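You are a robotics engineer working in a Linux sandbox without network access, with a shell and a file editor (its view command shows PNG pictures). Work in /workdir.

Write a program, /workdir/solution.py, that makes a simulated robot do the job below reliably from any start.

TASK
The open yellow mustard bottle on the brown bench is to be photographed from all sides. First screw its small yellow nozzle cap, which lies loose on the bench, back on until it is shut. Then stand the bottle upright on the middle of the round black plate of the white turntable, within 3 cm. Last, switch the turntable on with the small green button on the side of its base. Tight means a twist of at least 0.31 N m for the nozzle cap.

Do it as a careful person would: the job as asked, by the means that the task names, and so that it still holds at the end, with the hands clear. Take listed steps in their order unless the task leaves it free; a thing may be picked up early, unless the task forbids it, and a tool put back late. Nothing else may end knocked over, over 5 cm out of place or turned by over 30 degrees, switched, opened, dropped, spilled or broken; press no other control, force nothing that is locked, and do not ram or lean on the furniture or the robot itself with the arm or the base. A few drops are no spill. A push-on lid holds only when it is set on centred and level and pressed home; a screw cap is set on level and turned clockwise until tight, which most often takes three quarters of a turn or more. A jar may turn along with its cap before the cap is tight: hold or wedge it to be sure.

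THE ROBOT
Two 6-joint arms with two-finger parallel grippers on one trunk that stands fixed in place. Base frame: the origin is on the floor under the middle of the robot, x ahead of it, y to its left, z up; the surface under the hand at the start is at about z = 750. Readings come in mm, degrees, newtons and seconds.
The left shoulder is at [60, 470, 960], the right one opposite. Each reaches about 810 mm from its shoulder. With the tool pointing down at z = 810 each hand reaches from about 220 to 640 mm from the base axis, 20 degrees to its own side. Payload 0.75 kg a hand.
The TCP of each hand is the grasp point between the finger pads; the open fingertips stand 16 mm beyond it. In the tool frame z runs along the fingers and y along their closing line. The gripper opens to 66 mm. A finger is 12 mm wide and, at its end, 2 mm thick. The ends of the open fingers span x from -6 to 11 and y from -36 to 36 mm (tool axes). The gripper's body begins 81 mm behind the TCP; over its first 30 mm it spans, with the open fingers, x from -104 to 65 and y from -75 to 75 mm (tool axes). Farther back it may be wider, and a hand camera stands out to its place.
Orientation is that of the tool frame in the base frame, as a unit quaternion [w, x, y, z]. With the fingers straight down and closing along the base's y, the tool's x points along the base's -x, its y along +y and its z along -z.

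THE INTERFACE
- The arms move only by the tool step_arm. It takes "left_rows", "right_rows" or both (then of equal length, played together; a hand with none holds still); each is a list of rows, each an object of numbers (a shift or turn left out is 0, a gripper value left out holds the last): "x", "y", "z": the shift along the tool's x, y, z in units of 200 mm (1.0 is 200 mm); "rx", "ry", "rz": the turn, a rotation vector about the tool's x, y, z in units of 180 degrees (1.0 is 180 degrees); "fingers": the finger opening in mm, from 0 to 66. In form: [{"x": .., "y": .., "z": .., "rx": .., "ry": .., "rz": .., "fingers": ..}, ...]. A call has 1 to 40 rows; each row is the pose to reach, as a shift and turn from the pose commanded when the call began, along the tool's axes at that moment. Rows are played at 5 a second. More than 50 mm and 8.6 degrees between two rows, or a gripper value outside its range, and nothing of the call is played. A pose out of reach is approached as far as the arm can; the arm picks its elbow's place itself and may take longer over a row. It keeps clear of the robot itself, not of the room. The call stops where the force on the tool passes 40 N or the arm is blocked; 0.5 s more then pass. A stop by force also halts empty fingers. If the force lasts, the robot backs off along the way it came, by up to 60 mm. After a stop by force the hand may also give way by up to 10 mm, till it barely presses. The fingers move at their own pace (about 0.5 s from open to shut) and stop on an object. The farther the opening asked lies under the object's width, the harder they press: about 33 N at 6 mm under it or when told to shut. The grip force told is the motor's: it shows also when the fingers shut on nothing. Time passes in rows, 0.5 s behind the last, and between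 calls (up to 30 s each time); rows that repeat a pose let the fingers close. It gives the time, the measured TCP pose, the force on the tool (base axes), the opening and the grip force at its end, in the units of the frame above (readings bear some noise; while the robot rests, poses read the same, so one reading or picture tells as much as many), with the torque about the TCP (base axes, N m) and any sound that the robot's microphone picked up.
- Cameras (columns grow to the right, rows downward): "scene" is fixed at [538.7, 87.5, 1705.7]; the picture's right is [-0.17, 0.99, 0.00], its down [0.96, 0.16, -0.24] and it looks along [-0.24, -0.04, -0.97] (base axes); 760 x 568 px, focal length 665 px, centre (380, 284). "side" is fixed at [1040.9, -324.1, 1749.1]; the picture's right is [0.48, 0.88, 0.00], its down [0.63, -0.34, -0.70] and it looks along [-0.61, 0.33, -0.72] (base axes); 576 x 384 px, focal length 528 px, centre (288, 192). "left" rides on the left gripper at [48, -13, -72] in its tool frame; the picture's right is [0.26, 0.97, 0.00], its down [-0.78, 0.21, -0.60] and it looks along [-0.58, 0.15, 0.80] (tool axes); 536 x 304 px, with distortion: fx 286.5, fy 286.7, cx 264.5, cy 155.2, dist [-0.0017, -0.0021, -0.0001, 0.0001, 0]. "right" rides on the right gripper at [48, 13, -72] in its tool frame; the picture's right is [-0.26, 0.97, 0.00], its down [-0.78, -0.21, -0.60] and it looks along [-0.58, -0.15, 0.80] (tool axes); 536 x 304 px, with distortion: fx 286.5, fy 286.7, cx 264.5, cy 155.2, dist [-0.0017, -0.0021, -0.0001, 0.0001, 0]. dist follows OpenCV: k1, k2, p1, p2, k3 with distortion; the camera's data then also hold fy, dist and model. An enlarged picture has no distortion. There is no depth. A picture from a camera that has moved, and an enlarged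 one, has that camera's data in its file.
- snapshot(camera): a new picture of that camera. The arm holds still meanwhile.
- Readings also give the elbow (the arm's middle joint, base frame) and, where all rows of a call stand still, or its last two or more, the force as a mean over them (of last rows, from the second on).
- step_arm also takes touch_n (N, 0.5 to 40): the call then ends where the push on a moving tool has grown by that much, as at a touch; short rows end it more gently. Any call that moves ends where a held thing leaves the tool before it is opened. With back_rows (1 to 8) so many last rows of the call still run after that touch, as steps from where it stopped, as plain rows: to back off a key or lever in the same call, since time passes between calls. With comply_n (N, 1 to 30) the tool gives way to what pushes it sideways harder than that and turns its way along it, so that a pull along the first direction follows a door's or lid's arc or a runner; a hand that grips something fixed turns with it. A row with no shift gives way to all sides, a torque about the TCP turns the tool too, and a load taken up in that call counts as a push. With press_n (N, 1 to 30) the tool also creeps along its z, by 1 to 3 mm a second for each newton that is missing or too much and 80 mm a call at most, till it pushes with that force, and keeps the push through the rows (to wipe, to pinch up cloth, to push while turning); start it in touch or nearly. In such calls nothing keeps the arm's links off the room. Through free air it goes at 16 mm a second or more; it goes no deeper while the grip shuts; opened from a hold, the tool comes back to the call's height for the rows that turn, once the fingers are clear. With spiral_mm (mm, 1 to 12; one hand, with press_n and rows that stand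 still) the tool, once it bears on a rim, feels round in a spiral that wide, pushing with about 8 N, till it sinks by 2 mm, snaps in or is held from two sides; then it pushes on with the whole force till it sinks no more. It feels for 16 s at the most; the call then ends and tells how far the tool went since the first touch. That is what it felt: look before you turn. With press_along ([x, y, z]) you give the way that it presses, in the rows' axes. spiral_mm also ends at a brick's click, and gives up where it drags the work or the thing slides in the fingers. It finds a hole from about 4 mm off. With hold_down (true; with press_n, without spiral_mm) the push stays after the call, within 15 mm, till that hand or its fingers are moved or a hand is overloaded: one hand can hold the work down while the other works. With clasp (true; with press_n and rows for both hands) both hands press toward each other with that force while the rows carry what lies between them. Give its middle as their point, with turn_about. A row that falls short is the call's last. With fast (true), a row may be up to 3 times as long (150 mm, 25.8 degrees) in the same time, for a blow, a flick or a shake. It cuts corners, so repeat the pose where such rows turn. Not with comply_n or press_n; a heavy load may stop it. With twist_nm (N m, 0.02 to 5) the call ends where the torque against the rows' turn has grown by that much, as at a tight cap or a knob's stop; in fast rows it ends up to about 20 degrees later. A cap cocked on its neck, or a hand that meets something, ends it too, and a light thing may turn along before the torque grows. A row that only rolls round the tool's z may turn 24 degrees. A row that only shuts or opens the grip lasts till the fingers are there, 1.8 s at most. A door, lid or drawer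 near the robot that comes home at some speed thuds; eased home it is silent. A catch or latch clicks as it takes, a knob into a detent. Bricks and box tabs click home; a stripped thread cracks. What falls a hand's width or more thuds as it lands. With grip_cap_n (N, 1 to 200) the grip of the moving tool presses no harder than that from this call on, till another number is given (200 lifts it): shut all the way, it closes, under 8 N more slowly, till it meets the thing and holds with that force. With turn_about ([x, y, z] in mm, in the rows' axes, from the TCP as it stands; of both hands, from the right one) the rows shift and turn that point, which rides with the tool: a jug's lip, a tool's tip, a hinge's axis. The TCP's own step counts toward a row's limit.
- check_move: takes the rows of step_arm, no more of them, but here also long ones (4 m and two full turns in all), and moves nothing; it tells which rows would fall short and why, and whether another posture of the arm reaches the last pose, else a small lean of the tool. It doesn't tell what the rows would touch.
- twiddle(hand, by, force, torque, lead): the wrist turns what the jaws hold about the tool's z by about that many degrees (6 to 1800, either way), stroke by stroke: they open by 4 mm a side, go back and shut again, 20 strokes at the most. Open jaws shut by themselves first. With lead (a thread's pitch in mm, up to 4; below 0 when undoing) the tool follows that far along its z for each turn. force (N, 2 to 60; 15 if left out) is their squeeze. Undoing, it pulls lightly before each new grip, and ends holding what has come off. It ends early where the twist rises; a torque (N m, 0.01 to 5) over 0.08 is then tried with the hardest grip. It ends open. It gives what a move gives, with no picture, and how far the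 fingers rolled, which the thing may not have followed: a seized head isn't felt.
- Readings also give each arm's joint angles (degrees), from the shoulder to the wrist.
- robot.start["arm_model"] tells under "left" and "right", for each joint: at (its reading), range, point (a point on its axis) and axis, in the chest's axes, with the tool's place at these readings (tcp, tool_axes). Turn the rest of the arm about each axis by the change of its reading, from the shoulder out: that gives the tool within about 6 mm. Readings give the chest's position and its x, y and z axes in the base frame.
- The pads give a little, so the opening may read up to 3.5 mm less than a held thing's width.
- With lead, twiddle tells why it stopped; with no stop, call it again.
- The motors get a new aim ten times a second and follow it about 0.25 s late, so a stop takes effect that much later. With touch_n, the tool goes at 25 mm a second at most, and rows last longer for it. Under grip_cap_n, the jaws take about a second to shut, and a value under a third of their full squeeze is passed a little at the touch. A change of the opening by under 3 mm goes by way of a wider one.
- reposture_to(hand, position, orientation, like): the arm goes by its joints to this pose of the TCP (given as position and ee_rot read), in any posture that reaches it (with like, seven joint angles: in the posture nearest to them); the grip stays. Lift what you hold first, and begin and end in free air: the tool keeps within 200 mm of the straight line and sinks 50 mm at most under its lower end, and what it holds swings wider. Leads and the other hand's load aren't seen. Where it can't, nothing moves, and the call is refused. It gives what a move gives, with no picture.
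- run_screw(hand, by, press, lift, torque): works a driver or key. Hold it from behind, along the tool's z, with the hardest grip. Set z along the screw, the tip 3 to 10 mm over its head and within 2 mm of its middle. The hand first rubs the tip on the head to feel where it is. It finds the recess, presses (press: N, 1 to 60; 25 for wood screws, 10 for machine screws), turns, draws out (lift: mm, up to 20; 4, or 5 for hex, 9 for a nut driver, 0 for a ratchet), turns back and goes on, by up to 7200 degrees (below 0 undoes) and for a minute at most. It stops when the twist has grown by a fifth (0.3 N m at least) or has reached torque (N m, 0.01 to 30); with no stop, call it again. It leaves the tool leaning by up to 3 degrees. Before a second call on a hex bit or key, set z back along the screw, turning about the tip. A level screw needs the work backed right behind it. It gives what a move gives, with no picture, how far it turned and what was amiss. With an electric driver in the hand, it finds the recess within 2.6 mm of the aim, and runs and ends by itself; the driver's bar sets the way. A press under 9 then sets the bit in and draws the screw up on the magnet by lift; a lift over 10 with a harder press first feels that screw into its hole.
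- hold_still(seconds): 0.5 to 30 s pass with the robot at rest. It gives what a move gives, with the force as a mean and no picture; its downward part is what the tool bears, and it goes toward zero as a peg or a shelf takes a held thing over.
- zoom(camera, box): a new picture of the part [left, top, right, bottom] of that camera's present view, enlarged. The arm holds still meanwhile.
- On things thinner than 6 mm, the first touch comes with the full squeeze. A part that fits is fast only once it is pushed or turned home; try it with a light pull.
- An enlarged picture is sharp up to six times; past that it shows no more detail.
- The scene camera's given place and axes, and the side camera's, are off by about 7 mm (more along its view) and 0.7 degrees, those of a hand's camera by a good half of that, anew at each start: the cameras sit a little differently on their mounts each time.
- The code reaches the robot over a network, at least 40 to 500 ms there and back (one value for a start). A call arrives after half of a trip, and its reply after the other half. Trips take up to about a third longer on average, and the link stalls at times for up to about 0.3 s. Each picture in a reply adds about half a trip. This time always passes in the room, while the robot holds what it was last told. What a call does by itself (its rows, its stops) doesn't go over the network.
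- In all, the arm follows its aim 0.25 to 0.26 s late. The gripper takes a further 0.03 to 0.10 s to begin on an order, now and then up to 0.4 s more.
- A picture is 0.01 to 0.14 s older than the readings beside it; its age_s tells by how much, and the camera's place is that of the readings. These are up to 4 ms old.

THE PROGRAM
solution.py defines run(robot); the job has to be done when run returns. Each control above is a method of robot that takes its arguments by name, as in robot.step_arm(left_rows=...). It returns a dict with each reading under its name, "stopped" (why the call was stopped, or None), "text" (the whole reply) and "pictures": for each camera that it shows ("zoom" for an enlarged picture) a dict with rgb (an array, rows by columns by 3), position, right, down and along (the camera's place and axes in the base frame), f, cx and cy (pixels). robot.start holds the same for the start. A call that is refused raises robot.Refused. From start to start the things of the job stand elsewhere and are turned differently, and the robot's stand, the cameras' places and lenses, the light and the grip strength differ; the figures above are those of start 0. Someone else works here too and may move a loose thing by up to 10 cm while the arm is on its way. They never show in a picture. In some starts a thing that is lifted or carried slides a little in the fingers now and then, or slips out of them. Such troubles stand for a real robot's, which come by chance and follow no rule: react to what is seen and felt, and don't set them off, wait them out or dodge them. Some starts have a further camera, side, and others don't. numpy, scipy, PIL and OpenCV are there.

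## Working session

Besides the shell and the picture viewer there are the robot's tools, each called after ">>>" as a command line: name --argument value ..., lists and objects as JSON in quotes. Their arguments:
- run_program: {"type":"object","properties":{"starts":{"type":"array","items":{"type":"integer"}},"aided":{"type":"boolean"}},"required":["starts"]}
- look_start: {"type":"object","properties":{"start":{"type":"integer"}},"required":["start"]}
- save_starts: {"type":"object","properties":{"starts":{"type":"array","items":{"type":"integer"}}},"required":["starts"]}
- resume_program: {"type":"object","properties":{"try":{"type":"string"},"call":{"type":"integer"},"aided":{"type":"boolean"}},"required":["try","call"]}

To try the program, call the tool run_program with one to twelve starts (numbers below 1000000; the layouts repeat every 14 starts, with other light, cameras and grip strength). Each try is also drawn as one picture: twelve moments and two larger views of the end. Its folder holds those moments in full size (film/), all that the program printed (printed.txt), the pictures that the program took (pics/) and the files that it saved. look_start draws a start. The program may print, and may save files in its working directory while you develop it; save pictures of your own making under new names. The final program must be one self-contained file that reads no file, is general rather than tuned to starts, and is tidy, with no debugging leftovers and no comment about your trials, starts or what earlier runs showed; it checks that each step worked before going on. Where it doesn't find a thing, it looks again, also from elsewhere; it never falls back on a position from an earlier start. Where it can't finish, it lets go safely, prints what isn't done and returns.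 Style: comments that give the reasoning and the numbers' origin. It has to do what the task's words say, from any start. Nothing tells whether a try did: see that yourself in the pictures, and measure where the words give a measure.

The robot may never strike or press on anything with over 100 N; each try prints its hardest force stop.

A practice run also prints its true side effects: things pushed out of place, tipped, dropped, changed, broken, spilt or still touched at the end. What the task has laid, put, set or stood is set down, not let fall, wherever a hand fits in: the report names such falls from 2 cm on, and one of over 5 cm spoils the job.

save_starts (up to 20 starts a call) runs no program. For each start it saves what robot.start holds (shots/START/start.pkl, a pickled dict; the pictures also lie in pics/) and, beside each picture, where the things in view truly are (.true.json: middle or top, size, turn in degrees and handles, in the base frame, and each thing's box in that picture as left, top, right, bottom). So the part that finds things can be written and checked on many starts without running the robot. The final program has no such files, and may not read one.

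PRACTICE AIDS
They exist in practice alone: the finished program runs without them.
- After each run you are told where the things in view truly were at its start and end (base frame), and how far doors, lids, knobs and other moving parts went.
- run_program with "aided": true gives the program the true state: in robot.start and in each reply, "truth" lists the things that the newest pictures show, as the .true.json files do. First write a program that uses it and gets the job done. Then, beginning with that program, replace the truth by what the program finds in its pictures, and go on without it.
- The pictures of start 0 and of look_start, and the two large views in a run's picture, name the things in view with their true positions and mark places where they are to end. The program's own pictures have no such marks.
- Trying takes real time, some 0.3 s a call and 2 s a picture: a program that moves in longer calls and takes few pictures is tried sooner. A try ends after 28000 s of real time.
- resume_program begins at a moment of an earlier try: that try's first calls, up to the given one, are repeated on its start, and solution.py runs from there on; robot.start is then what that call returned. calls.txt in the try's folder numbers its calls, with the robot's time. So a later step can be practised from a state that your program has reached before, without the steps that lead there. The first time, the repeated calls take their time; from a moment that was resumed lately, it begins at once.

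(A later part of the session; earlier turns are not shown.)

View /workdir/tmp/v.png

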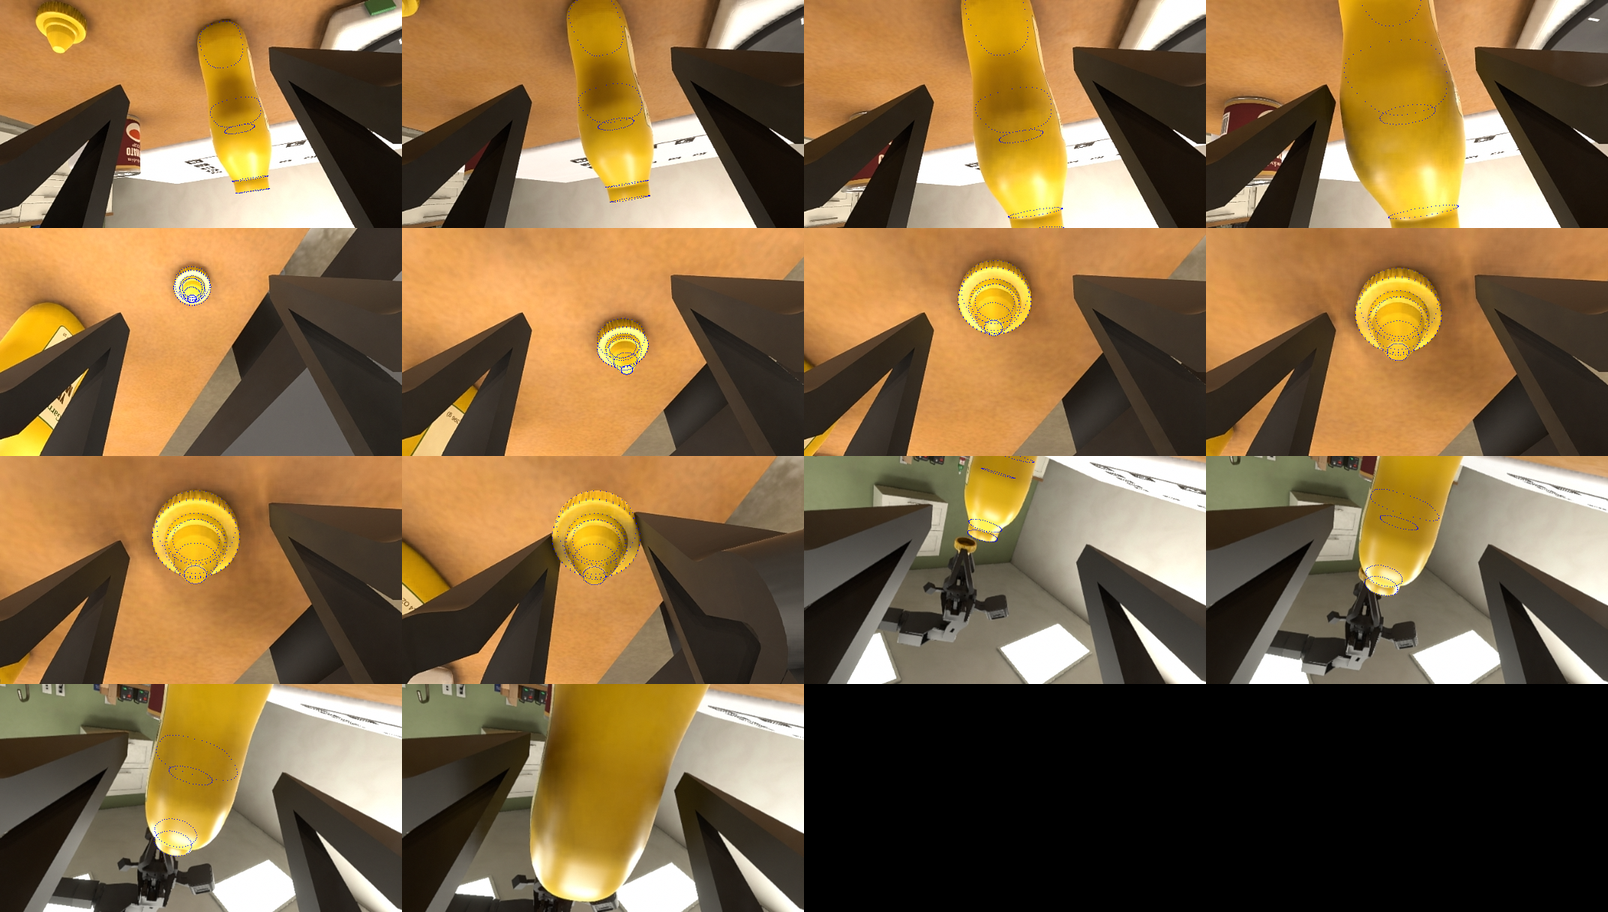

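```bash
cd /workdir && ls && cat build.sh && wc -l src/*.py
```

```text
build.sh
pics
runs
shots
solution.py
src
start0
tmp
#!/bin/bash
# ./build.sh [final | extra.py]
cd /workdir
if [ "$1" = final ]; then cat src/[a-z]_*.py | grep -v '# DEV$' > solution.py
else cat src/[a-z]_*.py src/dev.py $1 > solution.py; fi
python3 -m py_compile solution.py && wc -l solution.py; rm -rf __pycache__
   85 src/a_motion.py
  140 src/b_arm.py
  166 src/c_vision.py
  171 src/d_things.py
   48 src/dev.py
  193 src/e_plan.py
  134 src/f_hand.py
  159 src/g_job.py
 1096 total
```

```bash
cd /workdir && cat src/a_motion.py src/b_arm.py
```

```text
import cv2
import numpy as np
from scipy.optimize import least_squares
from scipy.spatial.transform import Rotation

# ---------------------------------------------------------------- frames

UP = np.array([0.0, 0.0, 1.0])
BENCH_Z = 750.0


def turn(axis, degrees):
    """Rotation matrix about the x (0), y (1) or z (2) axis."""
    c, s = np.cos(np.radians(degrees)), np.sin(np.radians(degrees))
    i, j = (axis + 1) % 3, (axis + 2) % 3
    m = np.eye(3)
    m[i, i], m[i, j], m[j, i], m[j, j] = c, -s, s, c
    return m


def from_rotvec(degrees):
    return Rotation.from_rotvec(degrees, degrees=True).as_matrix()


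def to_rotvec(matrix):
    return Rotation.from_matrix(matrix).as_rotvec(degrees=True)


def swing(a, b):
    """The smallest rotation that takes direction a to direction b."""
    axis = np.cross(a, b)
    sine = np.linalg.norm(axis)
    return from_rotvec(axis / max(sine, 1e-12) * np.degrees(np.arctan2(sine, np.dot(a, b))))


def wrap(degrees, period=360.0):
    return (degrees + period / 2) % period - period / 2


def bearing(vector):
    return np.degrees(np.arctan2(vector[1], vector[0]))


def level(heading):
    """Horizontal unit vector of that heading."""
    return turn(2, heading)[:, 0]


def tool_axes(heading, pitch):
    """Tool pointing `pitch` below level along `heading`, closing sideways, camera underneath."""
    return turn(2, heading) @ turn(1, pitch - 90) @ np.diag([-1.0, 1.0, -1.0])


# ---------------------------------------------------------------- arm kinematics

# Link lengths and the upper arm's crank are those of robot.start["arm_model"].
SHOULDER = {"left": np.array([60.0, 470.0, 960.0]), "right": np.array([60.0, -470.0, 960.0])}
SENSE = {"left": -1.0, "right": 1.0}
UPPER_ARM, FOREARM, HAND, CRANK = 305.9, 300.0, 199.7, 11.23
FLANGE = np.array([[0.0, 0.0, 1.0], [0.0, 1.0, 0.0], [-1.0, 0.0, 0.0]])


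def forward(hand, q):
    """TCP pose for the joints base, shoulder, elbow, forearm roll, wrist pitch, wrist roll."""
    base = turn(2, SENSE[hand] * q[0])
    elbow = SHOULDER[hand] + UPPER_ARM * (base @ turn(1, q[1] + CRANK - 90))[:, 0]
    forearm = base @ turn(1, q[1] + q[2] - 90)
    axes = forearm @ turn(0, SENSE[hand] * q[3]) @ turn(1, q[4]) @ turn(0, SENSE[hand] * q[5]) @ FLANGE
    return elbow + FOREARM * forearm[:, 0] + HAND * axes[:, 2], axes


def inverse(hand, position, axes, near=None):
    """Joints for a TCP pose, the wrist nearest to `near`; out of reach the elbow comes out straight."""
    wrist = position - HAND * axes[:, 2] - SHOULDER[hand]
    bend = np.arccos(np.clip((wrist @ wrist - UPPER_ARM**2 - FOREARM**2) / (2 * UPPER_ARM * FOREARM), -1, 1))
    rise = np.arctan2(wrist[2], np.hypot(*wrist[:2]))
    rise += np.arctan2(FOREARM * np.sin(bend), UPPER_ARM + FOREARM * np.cos(bend))
    heading, shoulder, elbow = bearing(wrist), 90 - CRANK - np.degrees(rise), np.degrees(bend) + CRANK
    m = (turn(2, heading) @ turn(1, shoulder + elbow - 90)).T @ axes @ FLANGE.T
    roll, spin = bearing([-m[2, 0], m[1, 0]]), bearing([m[0, 2], m[0, 1]])
    pitch = np.degrees(np.arccos(np.clip(m[0, 0], -1, 1)))
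    s = SENSE[hand]
    options = [np.array([s * heading, shoulder, elbow, s * wrap(roll + flip), sign * pitch, s * wrap(spin + flip)])
               for flip, sign in ((0, 1), (180, -1))]
    return min(options, key=lambda q: abs(q[3] - (0.0 if near is None else near[3])))


# ---------------------------------------------------------------- moving an arm

# Friction lets each joint rest anywhere in a band round its command. These are the bands' half widths in
# degrees, found by reversing one joint at a time; the shoulder's is worth 9 mm of height at the hand.
HALF_BAND = np.array([0.18, 1.0, 0.5, 0.15, 0.3, 0.15])


class Session:
    """The robot and its newest readings."""

    def __init__(self, robot):
        self.robot = robot
        self.readings = robot.start

    def call(self, control, **arguments):
        reply = getattr(self.robot, control)(**arguments)
        if "left_position" in reply:
            self.readings = reply
        return reply


class Arm:
    """One arm, moved to poses as its motors read them, with the joints' friction allowed for."""

    def __init__(self, session, hand):
        self.session, self.hand = session, hand
        self.command = self.pose
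        # The middle of each joint's band, as command minus reading; learnt anew from every move.
        self.sag = np.array([0.0, -1.0, -0.3, 0.0, 0.0, 0.0])

    def read(self, name):
        return self.session.readings[f"{self.hand}_{name}"]

    @property
    def pose(self):
        w, x, y, z = self.read("ee_rot")
        return np.array(self.read("position")), Rotation.from_quat([x, y, z, w]).as_matrix()

    @property
    def joints(self):
        return inverse(self.hand, *self.pose, near=np.delete(self.read("joint angles"), 2))

    @property
    def lag(self):
        q = self.joints
        return wrap(inverse(self.hand, *self.command, near=q) - q)

    def play(self, poses, fingers=None, **options):
        """Command these poses as rows; returns why the call was stopped, or None."""
        path = [self.command]
        for position, orientation in poses:
            start, start_axes = path[-1]
            twist = to_rotvec(orientation @ start_axes.T)
            count = 1 + int(max(np.linalg.norm(position - start) / 48, np.linalg.norm(twist) / 8.3))  # a row's limits
            path += [(start + share * (position - start), from_rotvec(share * twist) @ start_axes)
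                     for share in np.arange(1, count + 1) / count]
        for first in range(1, len(path), 20):  # 20 rows turn less than the 180 degrees that a rotation vector holds
            origin, axes = self.command
            rows = []
            for position, orientation in path[first:first + 20]:
                shift, twist = axes.T @ (position - origin) / 200, to_rotvec(axes.T @ orientation) / 180
                rows.append(dict(zip(("x", "y", "z", "rx", "ry", "rz"), map(float, (*shift, *twist)))))
                if fingers is not None:
                    rows[-1]["fingers"] = float(fingers)
            stopped = self.session.call("step_arm", **{f"{self.hand}_rows": rows}, **options)["stopped"]
            if stopped:
                self.command = self.pose
                return stopped
            self.command = (position, orientation)
        return None

    def move(self, position, axes, step=30.0, **options):
        """Go in a straight line, `step` mm a row, each joint's command led by its friction band."""
        start, start_axes = self.pose
        twist = to_rotvec(axes @ start_axes.T)
        count = int(max(2, np.ceil(np.linalg.norm(position - start) / step), np.ceil(np.linalg.norm(twist) / 5)))
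        q = before = self.joints
        side = np.clip((self.lag - self.sag) / HALF_BAND, -1, 1)
        poses = []
        for share in np.arange(1, count + 1) / count:
            ahead = inverse(self.hand, start + share * (position - start), from_rotvec(share * twist) @ start_axes, q)
            side = np.clip(side + wrap(ahead - q) / HALF_BAND, -1, 1)
            q = ahead
            poses.append(forward(self.hand, q + self.sag + side * HALF_BAND))
        stopped = self.play(poses + poses[-1:], **options)
        if not stopped:
            self.learn(before)
        return stopped

    def learn(self, before):
        """A joint that has just slid rests at its band's edge, which tells where the band lies."""
        q, lag = self.joints, self.lag
        moved = wrap(q - before)
        sag = np.where(abs(moved) > 1.0, lag - np.sign(moved) * HALF_BAND, self.sag)
        self.sag = np.clip(sag, lag - 1.3 * HALF_BAND, lag + 1.3 * HALF_BAND)
        if abs(q[4]) < 15:  # with the wrist straight its two rolls cannot be told apart
            self.sag[[3, 5]] = 0.0

    def nudge(self, shift, twist=(0.0, 0.0, 0.0), **options):
        """Shift and turn the command itself (base axes): small steps that do not jerk a stuck joint loose."""
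        origin, axes = self.command
        count = int(max(2, np.ceil(np.linalg.norm(shift) / 6), np.ceil(np.linalg.norm(twist) / 3)))
        poses = [(origin + share * np.asarray(shift), from_rotvec(share * np.asarray(twist)) @ axes)
                 for share in np.arange(1, count + 1) / count]
        return self.play(poses + poses[-1:], **options)

    def settle(self, position, axes, across=1.5, height=4.0, tries=5):
        """Nudge until the reading is within these many mm of the pose, sideways and in height."""
        for _ in range(tries):
            at, at_axes = self.pose
            miss, twist = position - at, to_rotvec(axes @ at_axes.T)
            if abs(miss[2]) <= height:
                if np.hypot(*miss[:2]) <= across and np.linalg.norm(twist) < 1.0:
                    return
                miss[2] = 0.0
            if self.nudge(miss, twist):
                return

    def relax(self):
        """Command the middle of every joint's band, so the arm neither pushes nor moves when it lets go."""
        goal, goal_axes = forward(self.hand, self.joints + self.sag)
        return self.nudge(goal - self.command[0], to_rotvec(goal_axes @ self.command[1].T))

    def repose(self, position, axes):
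        """Swing by the joints to a pose in free air."""
        x, y, z, w = Rotation.from_matrix(axes).as_quat()
        like, before = np.insert(inverse(self.hand, position, axes), 2, 0.0), self.joints
        stopped = self.session.call("reposture_to", hand=self.hand, position=[float(v) for v in position],
                                    orientation=[float(v) for v in (w, x, y, z)], like=[float(v) for v in like])["stopped"]
        self.command = self.pose if stopped else (np.array(position, float), axes)
        if not stopped:
            self.learn(before)
        return stopped

    def fingers(self, opening, **options):
        """Set the opening and wait for it; returns the opening reached."""
        self.play([self.command] * 4, fingers=opening, **options)
        return self.read("opening")
```

```bash
cd /workdir && cat src/c_vision.py src/d_things.py
```

```text
# ---------------------------------------------------------------- pictures

class View:
    """A picture with its camera; pixel (0, 0) covers the square from 0 to 1."""

    def __init__(self, picture, shift=(0.0, 0.0, 0.0)):
        self.rgb = np.asarray(picture["rgb"], np.float32)
        self.size = np.array(self.rgb.shape[1::-1])
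        self.axes = np.stack([picture["right"], picture["down"], picture["along"]], axis=1).astype(float)
        self.origin = np.asarray(picture["position"], float) + shift
        self.f = np.array([picture["f"], picture.get("fy", picture["f"])], float)
        self.centre = np.array([picture["cx"], picture["cy"]], float)
        self.k1, self.k2 = picture["dist"][:2] if picture.get("dist") is not None else (0.0, 0.0)

    def stretch(self, flat):
        r2 = np.minimum((flat**2).sum(-1, keepdims=True), 2.0)
        return 1 + self.k1 * r2 + self.k2 * r2**2

    def project(self, points):
        local = (points - self.origin) @ self.axes
        flat = local[..., :2] / np.maximum(local[..., 2:], 1.0)
        return self.centre + self.f * flat * self.stretch(flat)

    def rays(self, pixels):
        flat = (np.asarray(pixels, float) - self.centre) / self.f
        flat = flat / self.stretch(flat / self.stretch(flat))
        rays = np.concatenate([flat, np.ones_like(flat[..., :1])], axis=-1) @ self.axes.T
        return rays / np.linalg.norm(rays, axis=-1, keepdims=True)

    def at_height(self, pixels, z):
        rays = self.rays(pixels)
        return self.origin + rays * (z - self.origin[2]) / np.minimum(rays[..., 2:], -1e-3)

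    def scale(self, point):
        """Pixels per mm at that point."""
        return self.f[0] / max((point - self.origin) @ self.axes[:, 2], 1.0)

    def shows(self, points, margin=0.0):
        pixels = self.project(points)
        return ((pixels > margin) & (pixels < self.size - margin)).all(-1)

    def yellow(self):
        """Green over the mean of red and blue is 0.25 to 0.35 of the red on yellow plastic, under 0.06 on the bench."""
        red, green, blue = cv2.GaussianBlur(self.rgb, (0, 0), 0.7).transpose(2, 0, 1)
        excess = green - (red + blue) / 2
        mask = (excess > 0.14 * red) & (blue < 0.55 * red) & (red > 0.92 * green) & (red > 45)
        mask |= (excess > 17) & (red > 248) & (green > 235)  # overexposed, it pales toward white
        return cv2.morphologyEx(mask.astype(np.uint8), cv2.MORPH_OPEN, np.ones((3, 3), np.uint8))


def sample(image, pixels):
    """The image's values at these places, which must have two or three axes."""
    places = np.asarray(pixels, np.float32).reshape(len(pixels), -1, 2) - 0.5
    values = cv2.remap(image, places, None, cv2.INTER_LINEAR, borderMode=cv2.BORDER_REPLICATE)
    return values.reshape(np.shape(pixels)[:-1] + image.shape[2:])


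def blobs(mask, least):
    """The outer contours of the mask's parts of at least that area, largest first."""
    found = cv2.findContours(mask, cv2.RETR_EXTERNAL, cv2.CHAIN_APPROX_NONE)[0]
    return sorted((c for c in found if cv2.contourArea(c) >= least), key=cv2.contourArea, reverse=True)


def outline(view, contour, count=160):
    """Points on a yellow blob's own edge, to a fraction of a pixel; not where a finger or the frame cuts it."""
    ring = contour[:, 0].astype(float) + 0.5
    tangent = np.roll(ring, -3, axis=0) - np.roll(ring, 3, axis=0)
    outward = tangent[:, ::-1] * [-1, 1] / np.maximum(np.linalg.norm(tangent, axis=1, keepdims=True), 1e-6)
    pick = np.unique(np.linspace(0, len(ring) - 1, count).astype(int))
    ring, outward = ring[pick], outward[pick]
    steps = np.linspace(-3.5, 4.5, 33)
    across = ring[:, None] + steps[:, None] * outward[:, None]
    colours = sample(view.rgb, across)
    # Green over red and blue tells yellow from brown; red over blue tells it from a green wall. The clearer one is used.
    both = np.moveaxis(colours @ np.array([[-0.5, 0.25], [1.0, 0.0], [-0.5, -0.25]]), -1, 0)
    contrast = both[..., :6].mean(-1) - both[..., -6:].mean(-1)
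    profile = both[contrast.argmax(0), np.arange(len(ring))]
    inside, outside = profile[:, :6].mean(1), profile[:, -6:].mean(1)
    share = np.clip((profile - outside[:, None]) / np.maximum(inside - outside, 1.0)[:, None], 0, 1)
    points = ring + (steps[0] + (share.sum(1) - 0.5) * (steps[1] - steps[0]))[:, None] * outward
    light = colours[:, [0, -4]].max(-1)
    free = light[:, 1] > 0.3 * light[:, 0]  # the black fingers are mostly under a third as bright as the plastic
    return points[free & (inside - outside > 10) & ((ring > 4) & (ring < view.size - 4)).all(1)]


# ---------------------------------------------------------------- shapes

class Solid:
    """A union of upright parts, each given as rows of height, half length, half width and squareness."""

    def __init__(self, *parts):
        self.parts = [np.array(part, float).T for part in parts]
        self.height = max(part[0, -1] for part in self.parts)
        self.radius = np.hypot(self.height / 2, max(part[1].max() for part in self.parts))

    def middle(self, pose):
        return pose[0] + pose[1][:, 2] * self.height / 2

    def distance(self, points):
        """Roughly the distance outside the surface; zero exactly on it."""
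        x, y, z = abs(points[..., 0]) + 1e-6, abs(points[..., 1]) + 1e-6, points[..., 2]
        radius, nearest = np.hypot(x, y), np.inf
        for heights, *columns in self.parts:
            length, width, power = (np.interp(z, heights, column) for column in columns)
            side = radius * (1 - ((x / length) ** power + (y / width) ** power) ** (-1 / power))
            nearest = np.minimum(nearest, np.maximum(side, np.maximum(heights[0] - z, z - heights[-1])))
        return nearest

    def graze(self, pose, origin, rays):
        """By what angle (radians) each ray passes outside the solid; below zero it goes through it."""
        start, rays = (origin - pose[0]) @ pose[1], rays @ pose[1]
        depth, span = rays @ (UP * self.height / 2 - start), self.radius
        for count in (33, 9, 7):
            depths = depth[:, None] + np.linspace(-span, span, count)
            distance = self.distance(start + depths[..., None] * rays[:, None])
            depth, span = depths[np.arange(len(rays)), distance.argmin(1)], 2 * span / (count - 1)
        return distance.min(1) / np.maximum(depth, 40.0)


def round_part(*rows):
    return [(z, radius, radius, 2.0) for z, radius in rows]


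def moved(pose, change, height):
    """The pose shifted by change[:3] and turned by change[3:] about its axis' point at that height."""
    axes = from_rotvec(change[3:]) @ pose[1]
    return pose[0] + change[:3] + height * (pose[1][:, 2] - axes[:, 2]), axes


def robust_fit(misses, doubt, scales, inner=1.0):
    """Gauss-Newton on misses (px) with a Cauchy loss of falling scale, held to zero by a prior of spread `doubt`.

    Misses below zero are judged on `inner` times that scale.
    """
    x, prior = np.zeros(len(doubt)), 1 / np.asarray(doubt, float) ** 2
    for scale in scales:
        miss = misses(x)
        slope = np.stack([(misses(x + step) - miss) / 0.1 for step in 0.1 * np.eye(len(x))], axis=1)
        # Neighbouring edge points err together, so each counts as a tenth of a measurement.
        weight = 0.1 / (scale**2 + (miss / np.where(miss < 0, inner, 1.0)) ** 2)
        x -= np.linalg.solve(slope.T @ (slope * weight[:, None]) + np.diag(prior), slope.T @ (weight * miss) + prior * x)
    return x


def fit_outline(view, points, *things, coarse=12.0):
    """Poses at which the things' joint silhouette runs through the points, and the share of these that it meets.

    Each thing is a solid, a guess of its pose and the doubt of that guess (3 in mm, 3 in degrees). `coarse` is how
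    many mm the guessed outline may be off.
    """
    rays = view.rays(points)

    def poses(changes):
        return [moved(guess, change, solid.height / 2) for (solid, guess, _), change in zip(things, changes.reshape(-1, 6))]

    def misses(changes):
        return view.f[0] * np.min([thing[0].graze(pose, view.origin, rays) for thing, pose in zip(things, poses(changes))], axis=0)

    # Labels, glare and fingers only ever bite into the outline, so points inside it are trusted less.
    solid, guess, _ = things[-1]
    per_mm = view.scale(solid.middle(guess))
    scales = np.maximum(per_mm * np.r_[np.geomspace(coarse, 0.4, 10), 0.4, 0.4], 0.6)
    changes = robust_fit(misses, np.concatenate([doubt for _, _, doubt in things]), scales, inner=0.6)
    return poses(changes), np.mean(abs(misses(changes)) < 2.5 * scales[-1])


# Both shapes were fitted to the things' outlines in pictures from all sides; z counts from the foot.
BOTTLE = Solid([(0, 42.4, 23.3, 2.86), (3, 44.3, 25.3, 2.86), (8, 45.3, 26.1, 2.86), (16, 45.6, 26.4, 2.86),
                (28, 45.3, 26.4, 2.86), (42, 43.7, 25.4, 2.86), (56, 41.9, 24.6, 2.86), (70, 41.6, 24.4, 2.87),
                (84, 43.3, 24.9, 2.87), (98, 45.1, 26.3, 2.81), (110, 44.6, 26.3, 2.76), (120, 43.3, 25.9, 2.72),
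                (128, 40.9, 24.3, 2.72), (135, 36.8, 21.8, 2.72), (141, 29.1, 19.2, 2.33), (146, 22.0, 17.6, 2.0),
                (149, 18.0, 16.7, 2.0)], round_part((100, 15.4), (160, 15.4)))
CAP = Solid(round_part((0, 18.3), (10.8, 18.5), (11.8, 18.3)), round_part((10, 12.5), (16.5, 12.5)),
            round_part((10, 10.0), (20, 10.0), (23, 9.3), (26, 7.9), (29, 6.4), (33, 4.5), (34, 3.8)))
PLATE_Z, PLATE_RADIUS = 797.0, 88.0
BASE_Z, BASE_HALF = 786.0, 95.0  # the turntable's square white base
BUTTON_Z, BUTTON_OUT = 769.0, 99.0  # the button's face, from the floor and from the plate's axis


def spread(across, height, lean, spin):
    """A pose's doubt: mm sideways and in height, degrees of lean and about the upright."""
    return np.array([across, across, height, lean, lean, spin], float)


def standing(place, heading=0.0, z=BENCH_Z):
    return np.array([place[0], place[1], z]), turn(2, heading)


def area(view, contour, z):
    """A blob's area in square mm, were it at that height."""
    return cv2.contourArea(contour) / view.scale(view.at_height(contour[:, 0].mean(0), z)) ** 2


def yellow_share(view, solid, pose):
    """How much of the solid's silhouette is yellow, of what is in the picture and not behind something black."""
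    rng = np.random.default_rng(0)
    points = rng.uniform(-1, 1, (3000, 3)) * solid.radius + UP * solid.height / 2
    points = pose[0] + points[solid.distance(points) < -1] @ pose[1].T
    pixels = view.project(points[view.shows(points)])
    if len(pixels) < 10:
        return 0.0
    yellow, light = sample(view.yellow(), pixels) > 0, sample(view.rgb, pixels).max(-1)
    seen = yellow | (light > 0.45 * np.median(light[yellow])) if yellow.any() else ~yellow
    return float(yellow[seen].mean())


# ---------------------------------------------------------------- the hand cameras' mounts

def mount_error(view):
    """How far a hand camera truly sits from its given place, from the open fingers' edges; `view` is in tool axes."""
    # A fingertip's edges as a line of corners, fitted to many pictures: far side, end, near side.
    corners = np.array([(-5.1, 33, -9), (-0.8, 33, 16), (9.1, 33, 16), (9.0, 35, 16), (14.4, 39, -4)])
    points, outward = [], []
    for side in (-1, 1):
        for first, count in ((0, 10), (1, 6), (3, 10)):
            ends = corners[first:first + 2] * (1, side, 1)
            points.append(ends[0] + np.linspace(0.15, 0.85, count)[:, None] * (ends[1] - ends[0]))
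            along = side * np.diff(view.project(ends), axis=0)[0]
            outward.append(np.tile(along[::-1] * (1, -1) / np.linalg.norm(along), (count, 1)))
    points, outward = np.concatenate(points), np.concatenate(outward)
    light, error = np.log(cv2.GaussianBlur(view.rgb.max(-1), (0, 0), 1.0) + 10), np.zeros(3)
    for step, count, reach in ((1.5, 10, 3.0), (0.4, 5, 1.5)):
        errors = error + step * (np.indices([2 * count + 1] * 3).reshape(3, -1).T - count)
        pixels = view.project(points - errors[:, None])
        contrast = np.clip(sample(light, pixels + reach * outward) - sample(light, pixels - reach * outward), -0.5, 0.8)
        error = errors[contrast.mean(1).argmax()]
    return error


# ---------------------------------------------------------------- the bench from above

CELL = 2.0  # mm
GRID = np.stack(np.meshgrid(np.arange(180, 800, CELL), np.arange(-560, 560, CELL), indexing="ij"), axis=-1)


def from_above(view, z):
    """The picture laid out on the level plane at that height, and where it has any content."""
    points = np.dstack([GRID, np.full(GRID.shape[:2], z)])
    return sample(view.rgb, view.project(points)), view.shows(points)


def disc(radius):
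    size = 2 * int(radius / CELL) + 1
    return cv2.getStructuringElement(cv2.MORPH_ELLIPSE, (size, size))


def ring_points(centre, radius, z, count=72):
    angles = np.linspace(0, 2 * np.pi, count, endpoint=False)[:, None]
    radius = np.atleast_1d(radius)
    return np.stack([centre[0] + radius * np.cos(angles), centre[1] + radius * np.sin(angles), z + 0 * radius * angles], axis=-1)


def find_turntable(view):
    """The pose of the plate's top, its x across one of the base's sides, or None."""
    rgb, seen = from_above(view, PLATE_Z)
    # The plate is dark and both the base and the bench are bright in red.
    light = np.log(rgb[..., 0] + 10)
    distance = np.hypot(*(np.indices((101, 101)) - 50)) * CELL
    inner, outer = abs(distance - PLATE_RADIUS + 12) < 4, abs(distance - PLATE_RADIUS - 7) < 4
    response = cv2.filter2D(light, -1, outer / outer.sum() - inner / inner.sum())
    centre = GRID[np.unravel_index(np.argmax(response * seen), seen.shape)]
    radii = PLATE_RADIUS + np.arange(-12, 12.1, 0.5)
    rays = ring_points(centre, radii, PLATE_Z)
    rise = np.gradient(cv2.GaussianBlur(np.log(sample(view.rgb[..., 0], view.project(rays)) + 10), (7, 1), 0), axis=1)
    edge = rays[np.arange(len(rays)), rise.argmax(1), :2]
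    fit = least_squares(lambda c: np.linalg.norm(edge - c[:2], axis=1) - c[2], [*centre, PLATE_RADIUS], loss="cauchy")
    if np.mean(abs(fit.fun) < 3) < 0.55 or abs(fit.x[2] - PLATE_RADIUS) > 7:
        return None
    # The base's corners are the only things round the plate that are bright in blue, at every 90 degrees.
    blue = sample(view.rgb[..., 2], view.project(ring_points(fit.x, np.arange(102, 122, 3.0), BASE_Z, 180))).mean(1)
    waves = np.fft.fft(blue)
    if abs(waves[4]) < 0.12 * abs(waves[0]):
        return None
    return standing(fit.x, wrap(-np.degrees(np.angle(waves[4])) / 4 - 45, 90), PLATE_Z)


def find_bench(view):
    """The bench's outline (a convex contour in mm) and the spots of it that something hides."""
    rgb, seen = from_above(view, BENCH_Z)
    red, green, blue = cv2.GaussianBlur(rgb, (0, 0), 1.0).transpose(2, 0, 1) + 1
    # Wood has 0.6 to 0.8 as much green as red and under 0.6 as much blue; floor, robot and white cloth have more blue.
    brown = seen & (green > 0.5 * red) & (green < 0.87 * red) & (blue < 0.66 * red) & (red > 40)
    if brown.any():  # in warm light the floor passes for brown too, but the bench is most of it
        brown &= blue / red < np.percentile((blue / red)[brown], 35) + 0.11
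    parts = blobs(cv2.morphologyEx(brown.astype(np.uint8), cv2.MORPH_OPEN, disc(10)), 20000 / CELL**2)
    if not parts:
        return None, np.empty((0, 2))
    hull = cv2.convexHull(np.concatenate(parts))
    inside = cv2.erode(cv2.fillConvexPoly(np.zeros(seen.shape, np.uint8), hull, 1), disc(8)) > 0
    other = cv2.morphologyEx((inside & seen & ~brown).astype(np.uint8), cv2.MORPH_OPEN, disc(8))
    return (GRID[0, 0] + CELL * hull[:, 0, ::-1]).astype(np.float32), GRID[::6, ::6][other[::6, ::6] > 0]


def yellow_parts(view, mask, least, z):
    """The mask's blobs of at least that many square mm that lie over the bench's part of the room."""
    places = [(blob, view.at_height(blob[:, 0].mean(0) + 0.5, z)) for blob in blobs(mask, 30)]
    return [(blob, place) for blob, place in places
            if (place[:2] > GRID[0, 0]).all() and (place[:2] < GRID[-1, -1]).all() and area(view, blob, z) > least]


def find_bottle(view, floor=BENCH_Z):
    """The pose of the bottle standing upright at that height, or None."""
    # From above it covers 4300 square mm, from any other side more.
    for blob, place in yellow_parts(view, view.yellow(), 2500, floor + 95)[:3]:
        points = outline(view, blob)
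        if len(points) > 30:
            fits = [fit_outline(view, points, (BOTTLE, standing(place, heading, floor), spread(30, 0.1, 0.5, 30)))
                    for heading in (0, 60, 120)]
            (pose,), share = max(fits, key=lambda fit: fit[1])
            if share > 0.5 and yellow_share(view, BOTTLE, pose) > 0.6:
                return pose
    return None


def without(view, mask, solid, pose, margin):
    """The mask less the solid's silhouette, widened by that many mm."""
    pixels = np.stack([columns, rows], axis=1) + 0.5
    covered = view.f[0] * solid.graze(pose, view.origin, view.rays(pixels)) < margin * view.scale(solid.middle(pose))
    mask = mask.copy()
    mask[rows[covered], columns[covered]] = 0
    return cv2.morphologyEx(mask, cv2.MORPH_OPEN, np.ones((3, 3), np.uint8))


def find_cap(view, bottle):
    """The pose of the cap standing on the bench, or None."""
    mask = view.yellow() if bottle is None else without(view, view.yellow(), BOTTLE, bottle, 3.0)
    # From above it covers 1075 square mm.
    for blob, place in yellow_parts(view, mask, 450, BENCH_Z + 12):
        points = outline(view, blob)
        if area(view, blob, BENCH_Z + 12) < 1800 and len(points) > 15:
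            (pose,), share = fit_outline(view, points, (CAP, standing(place), spread(10, 0.1, 0.5, 0.1)), coarse=5)
            if share > 0.5:
                return pose
    return None
```

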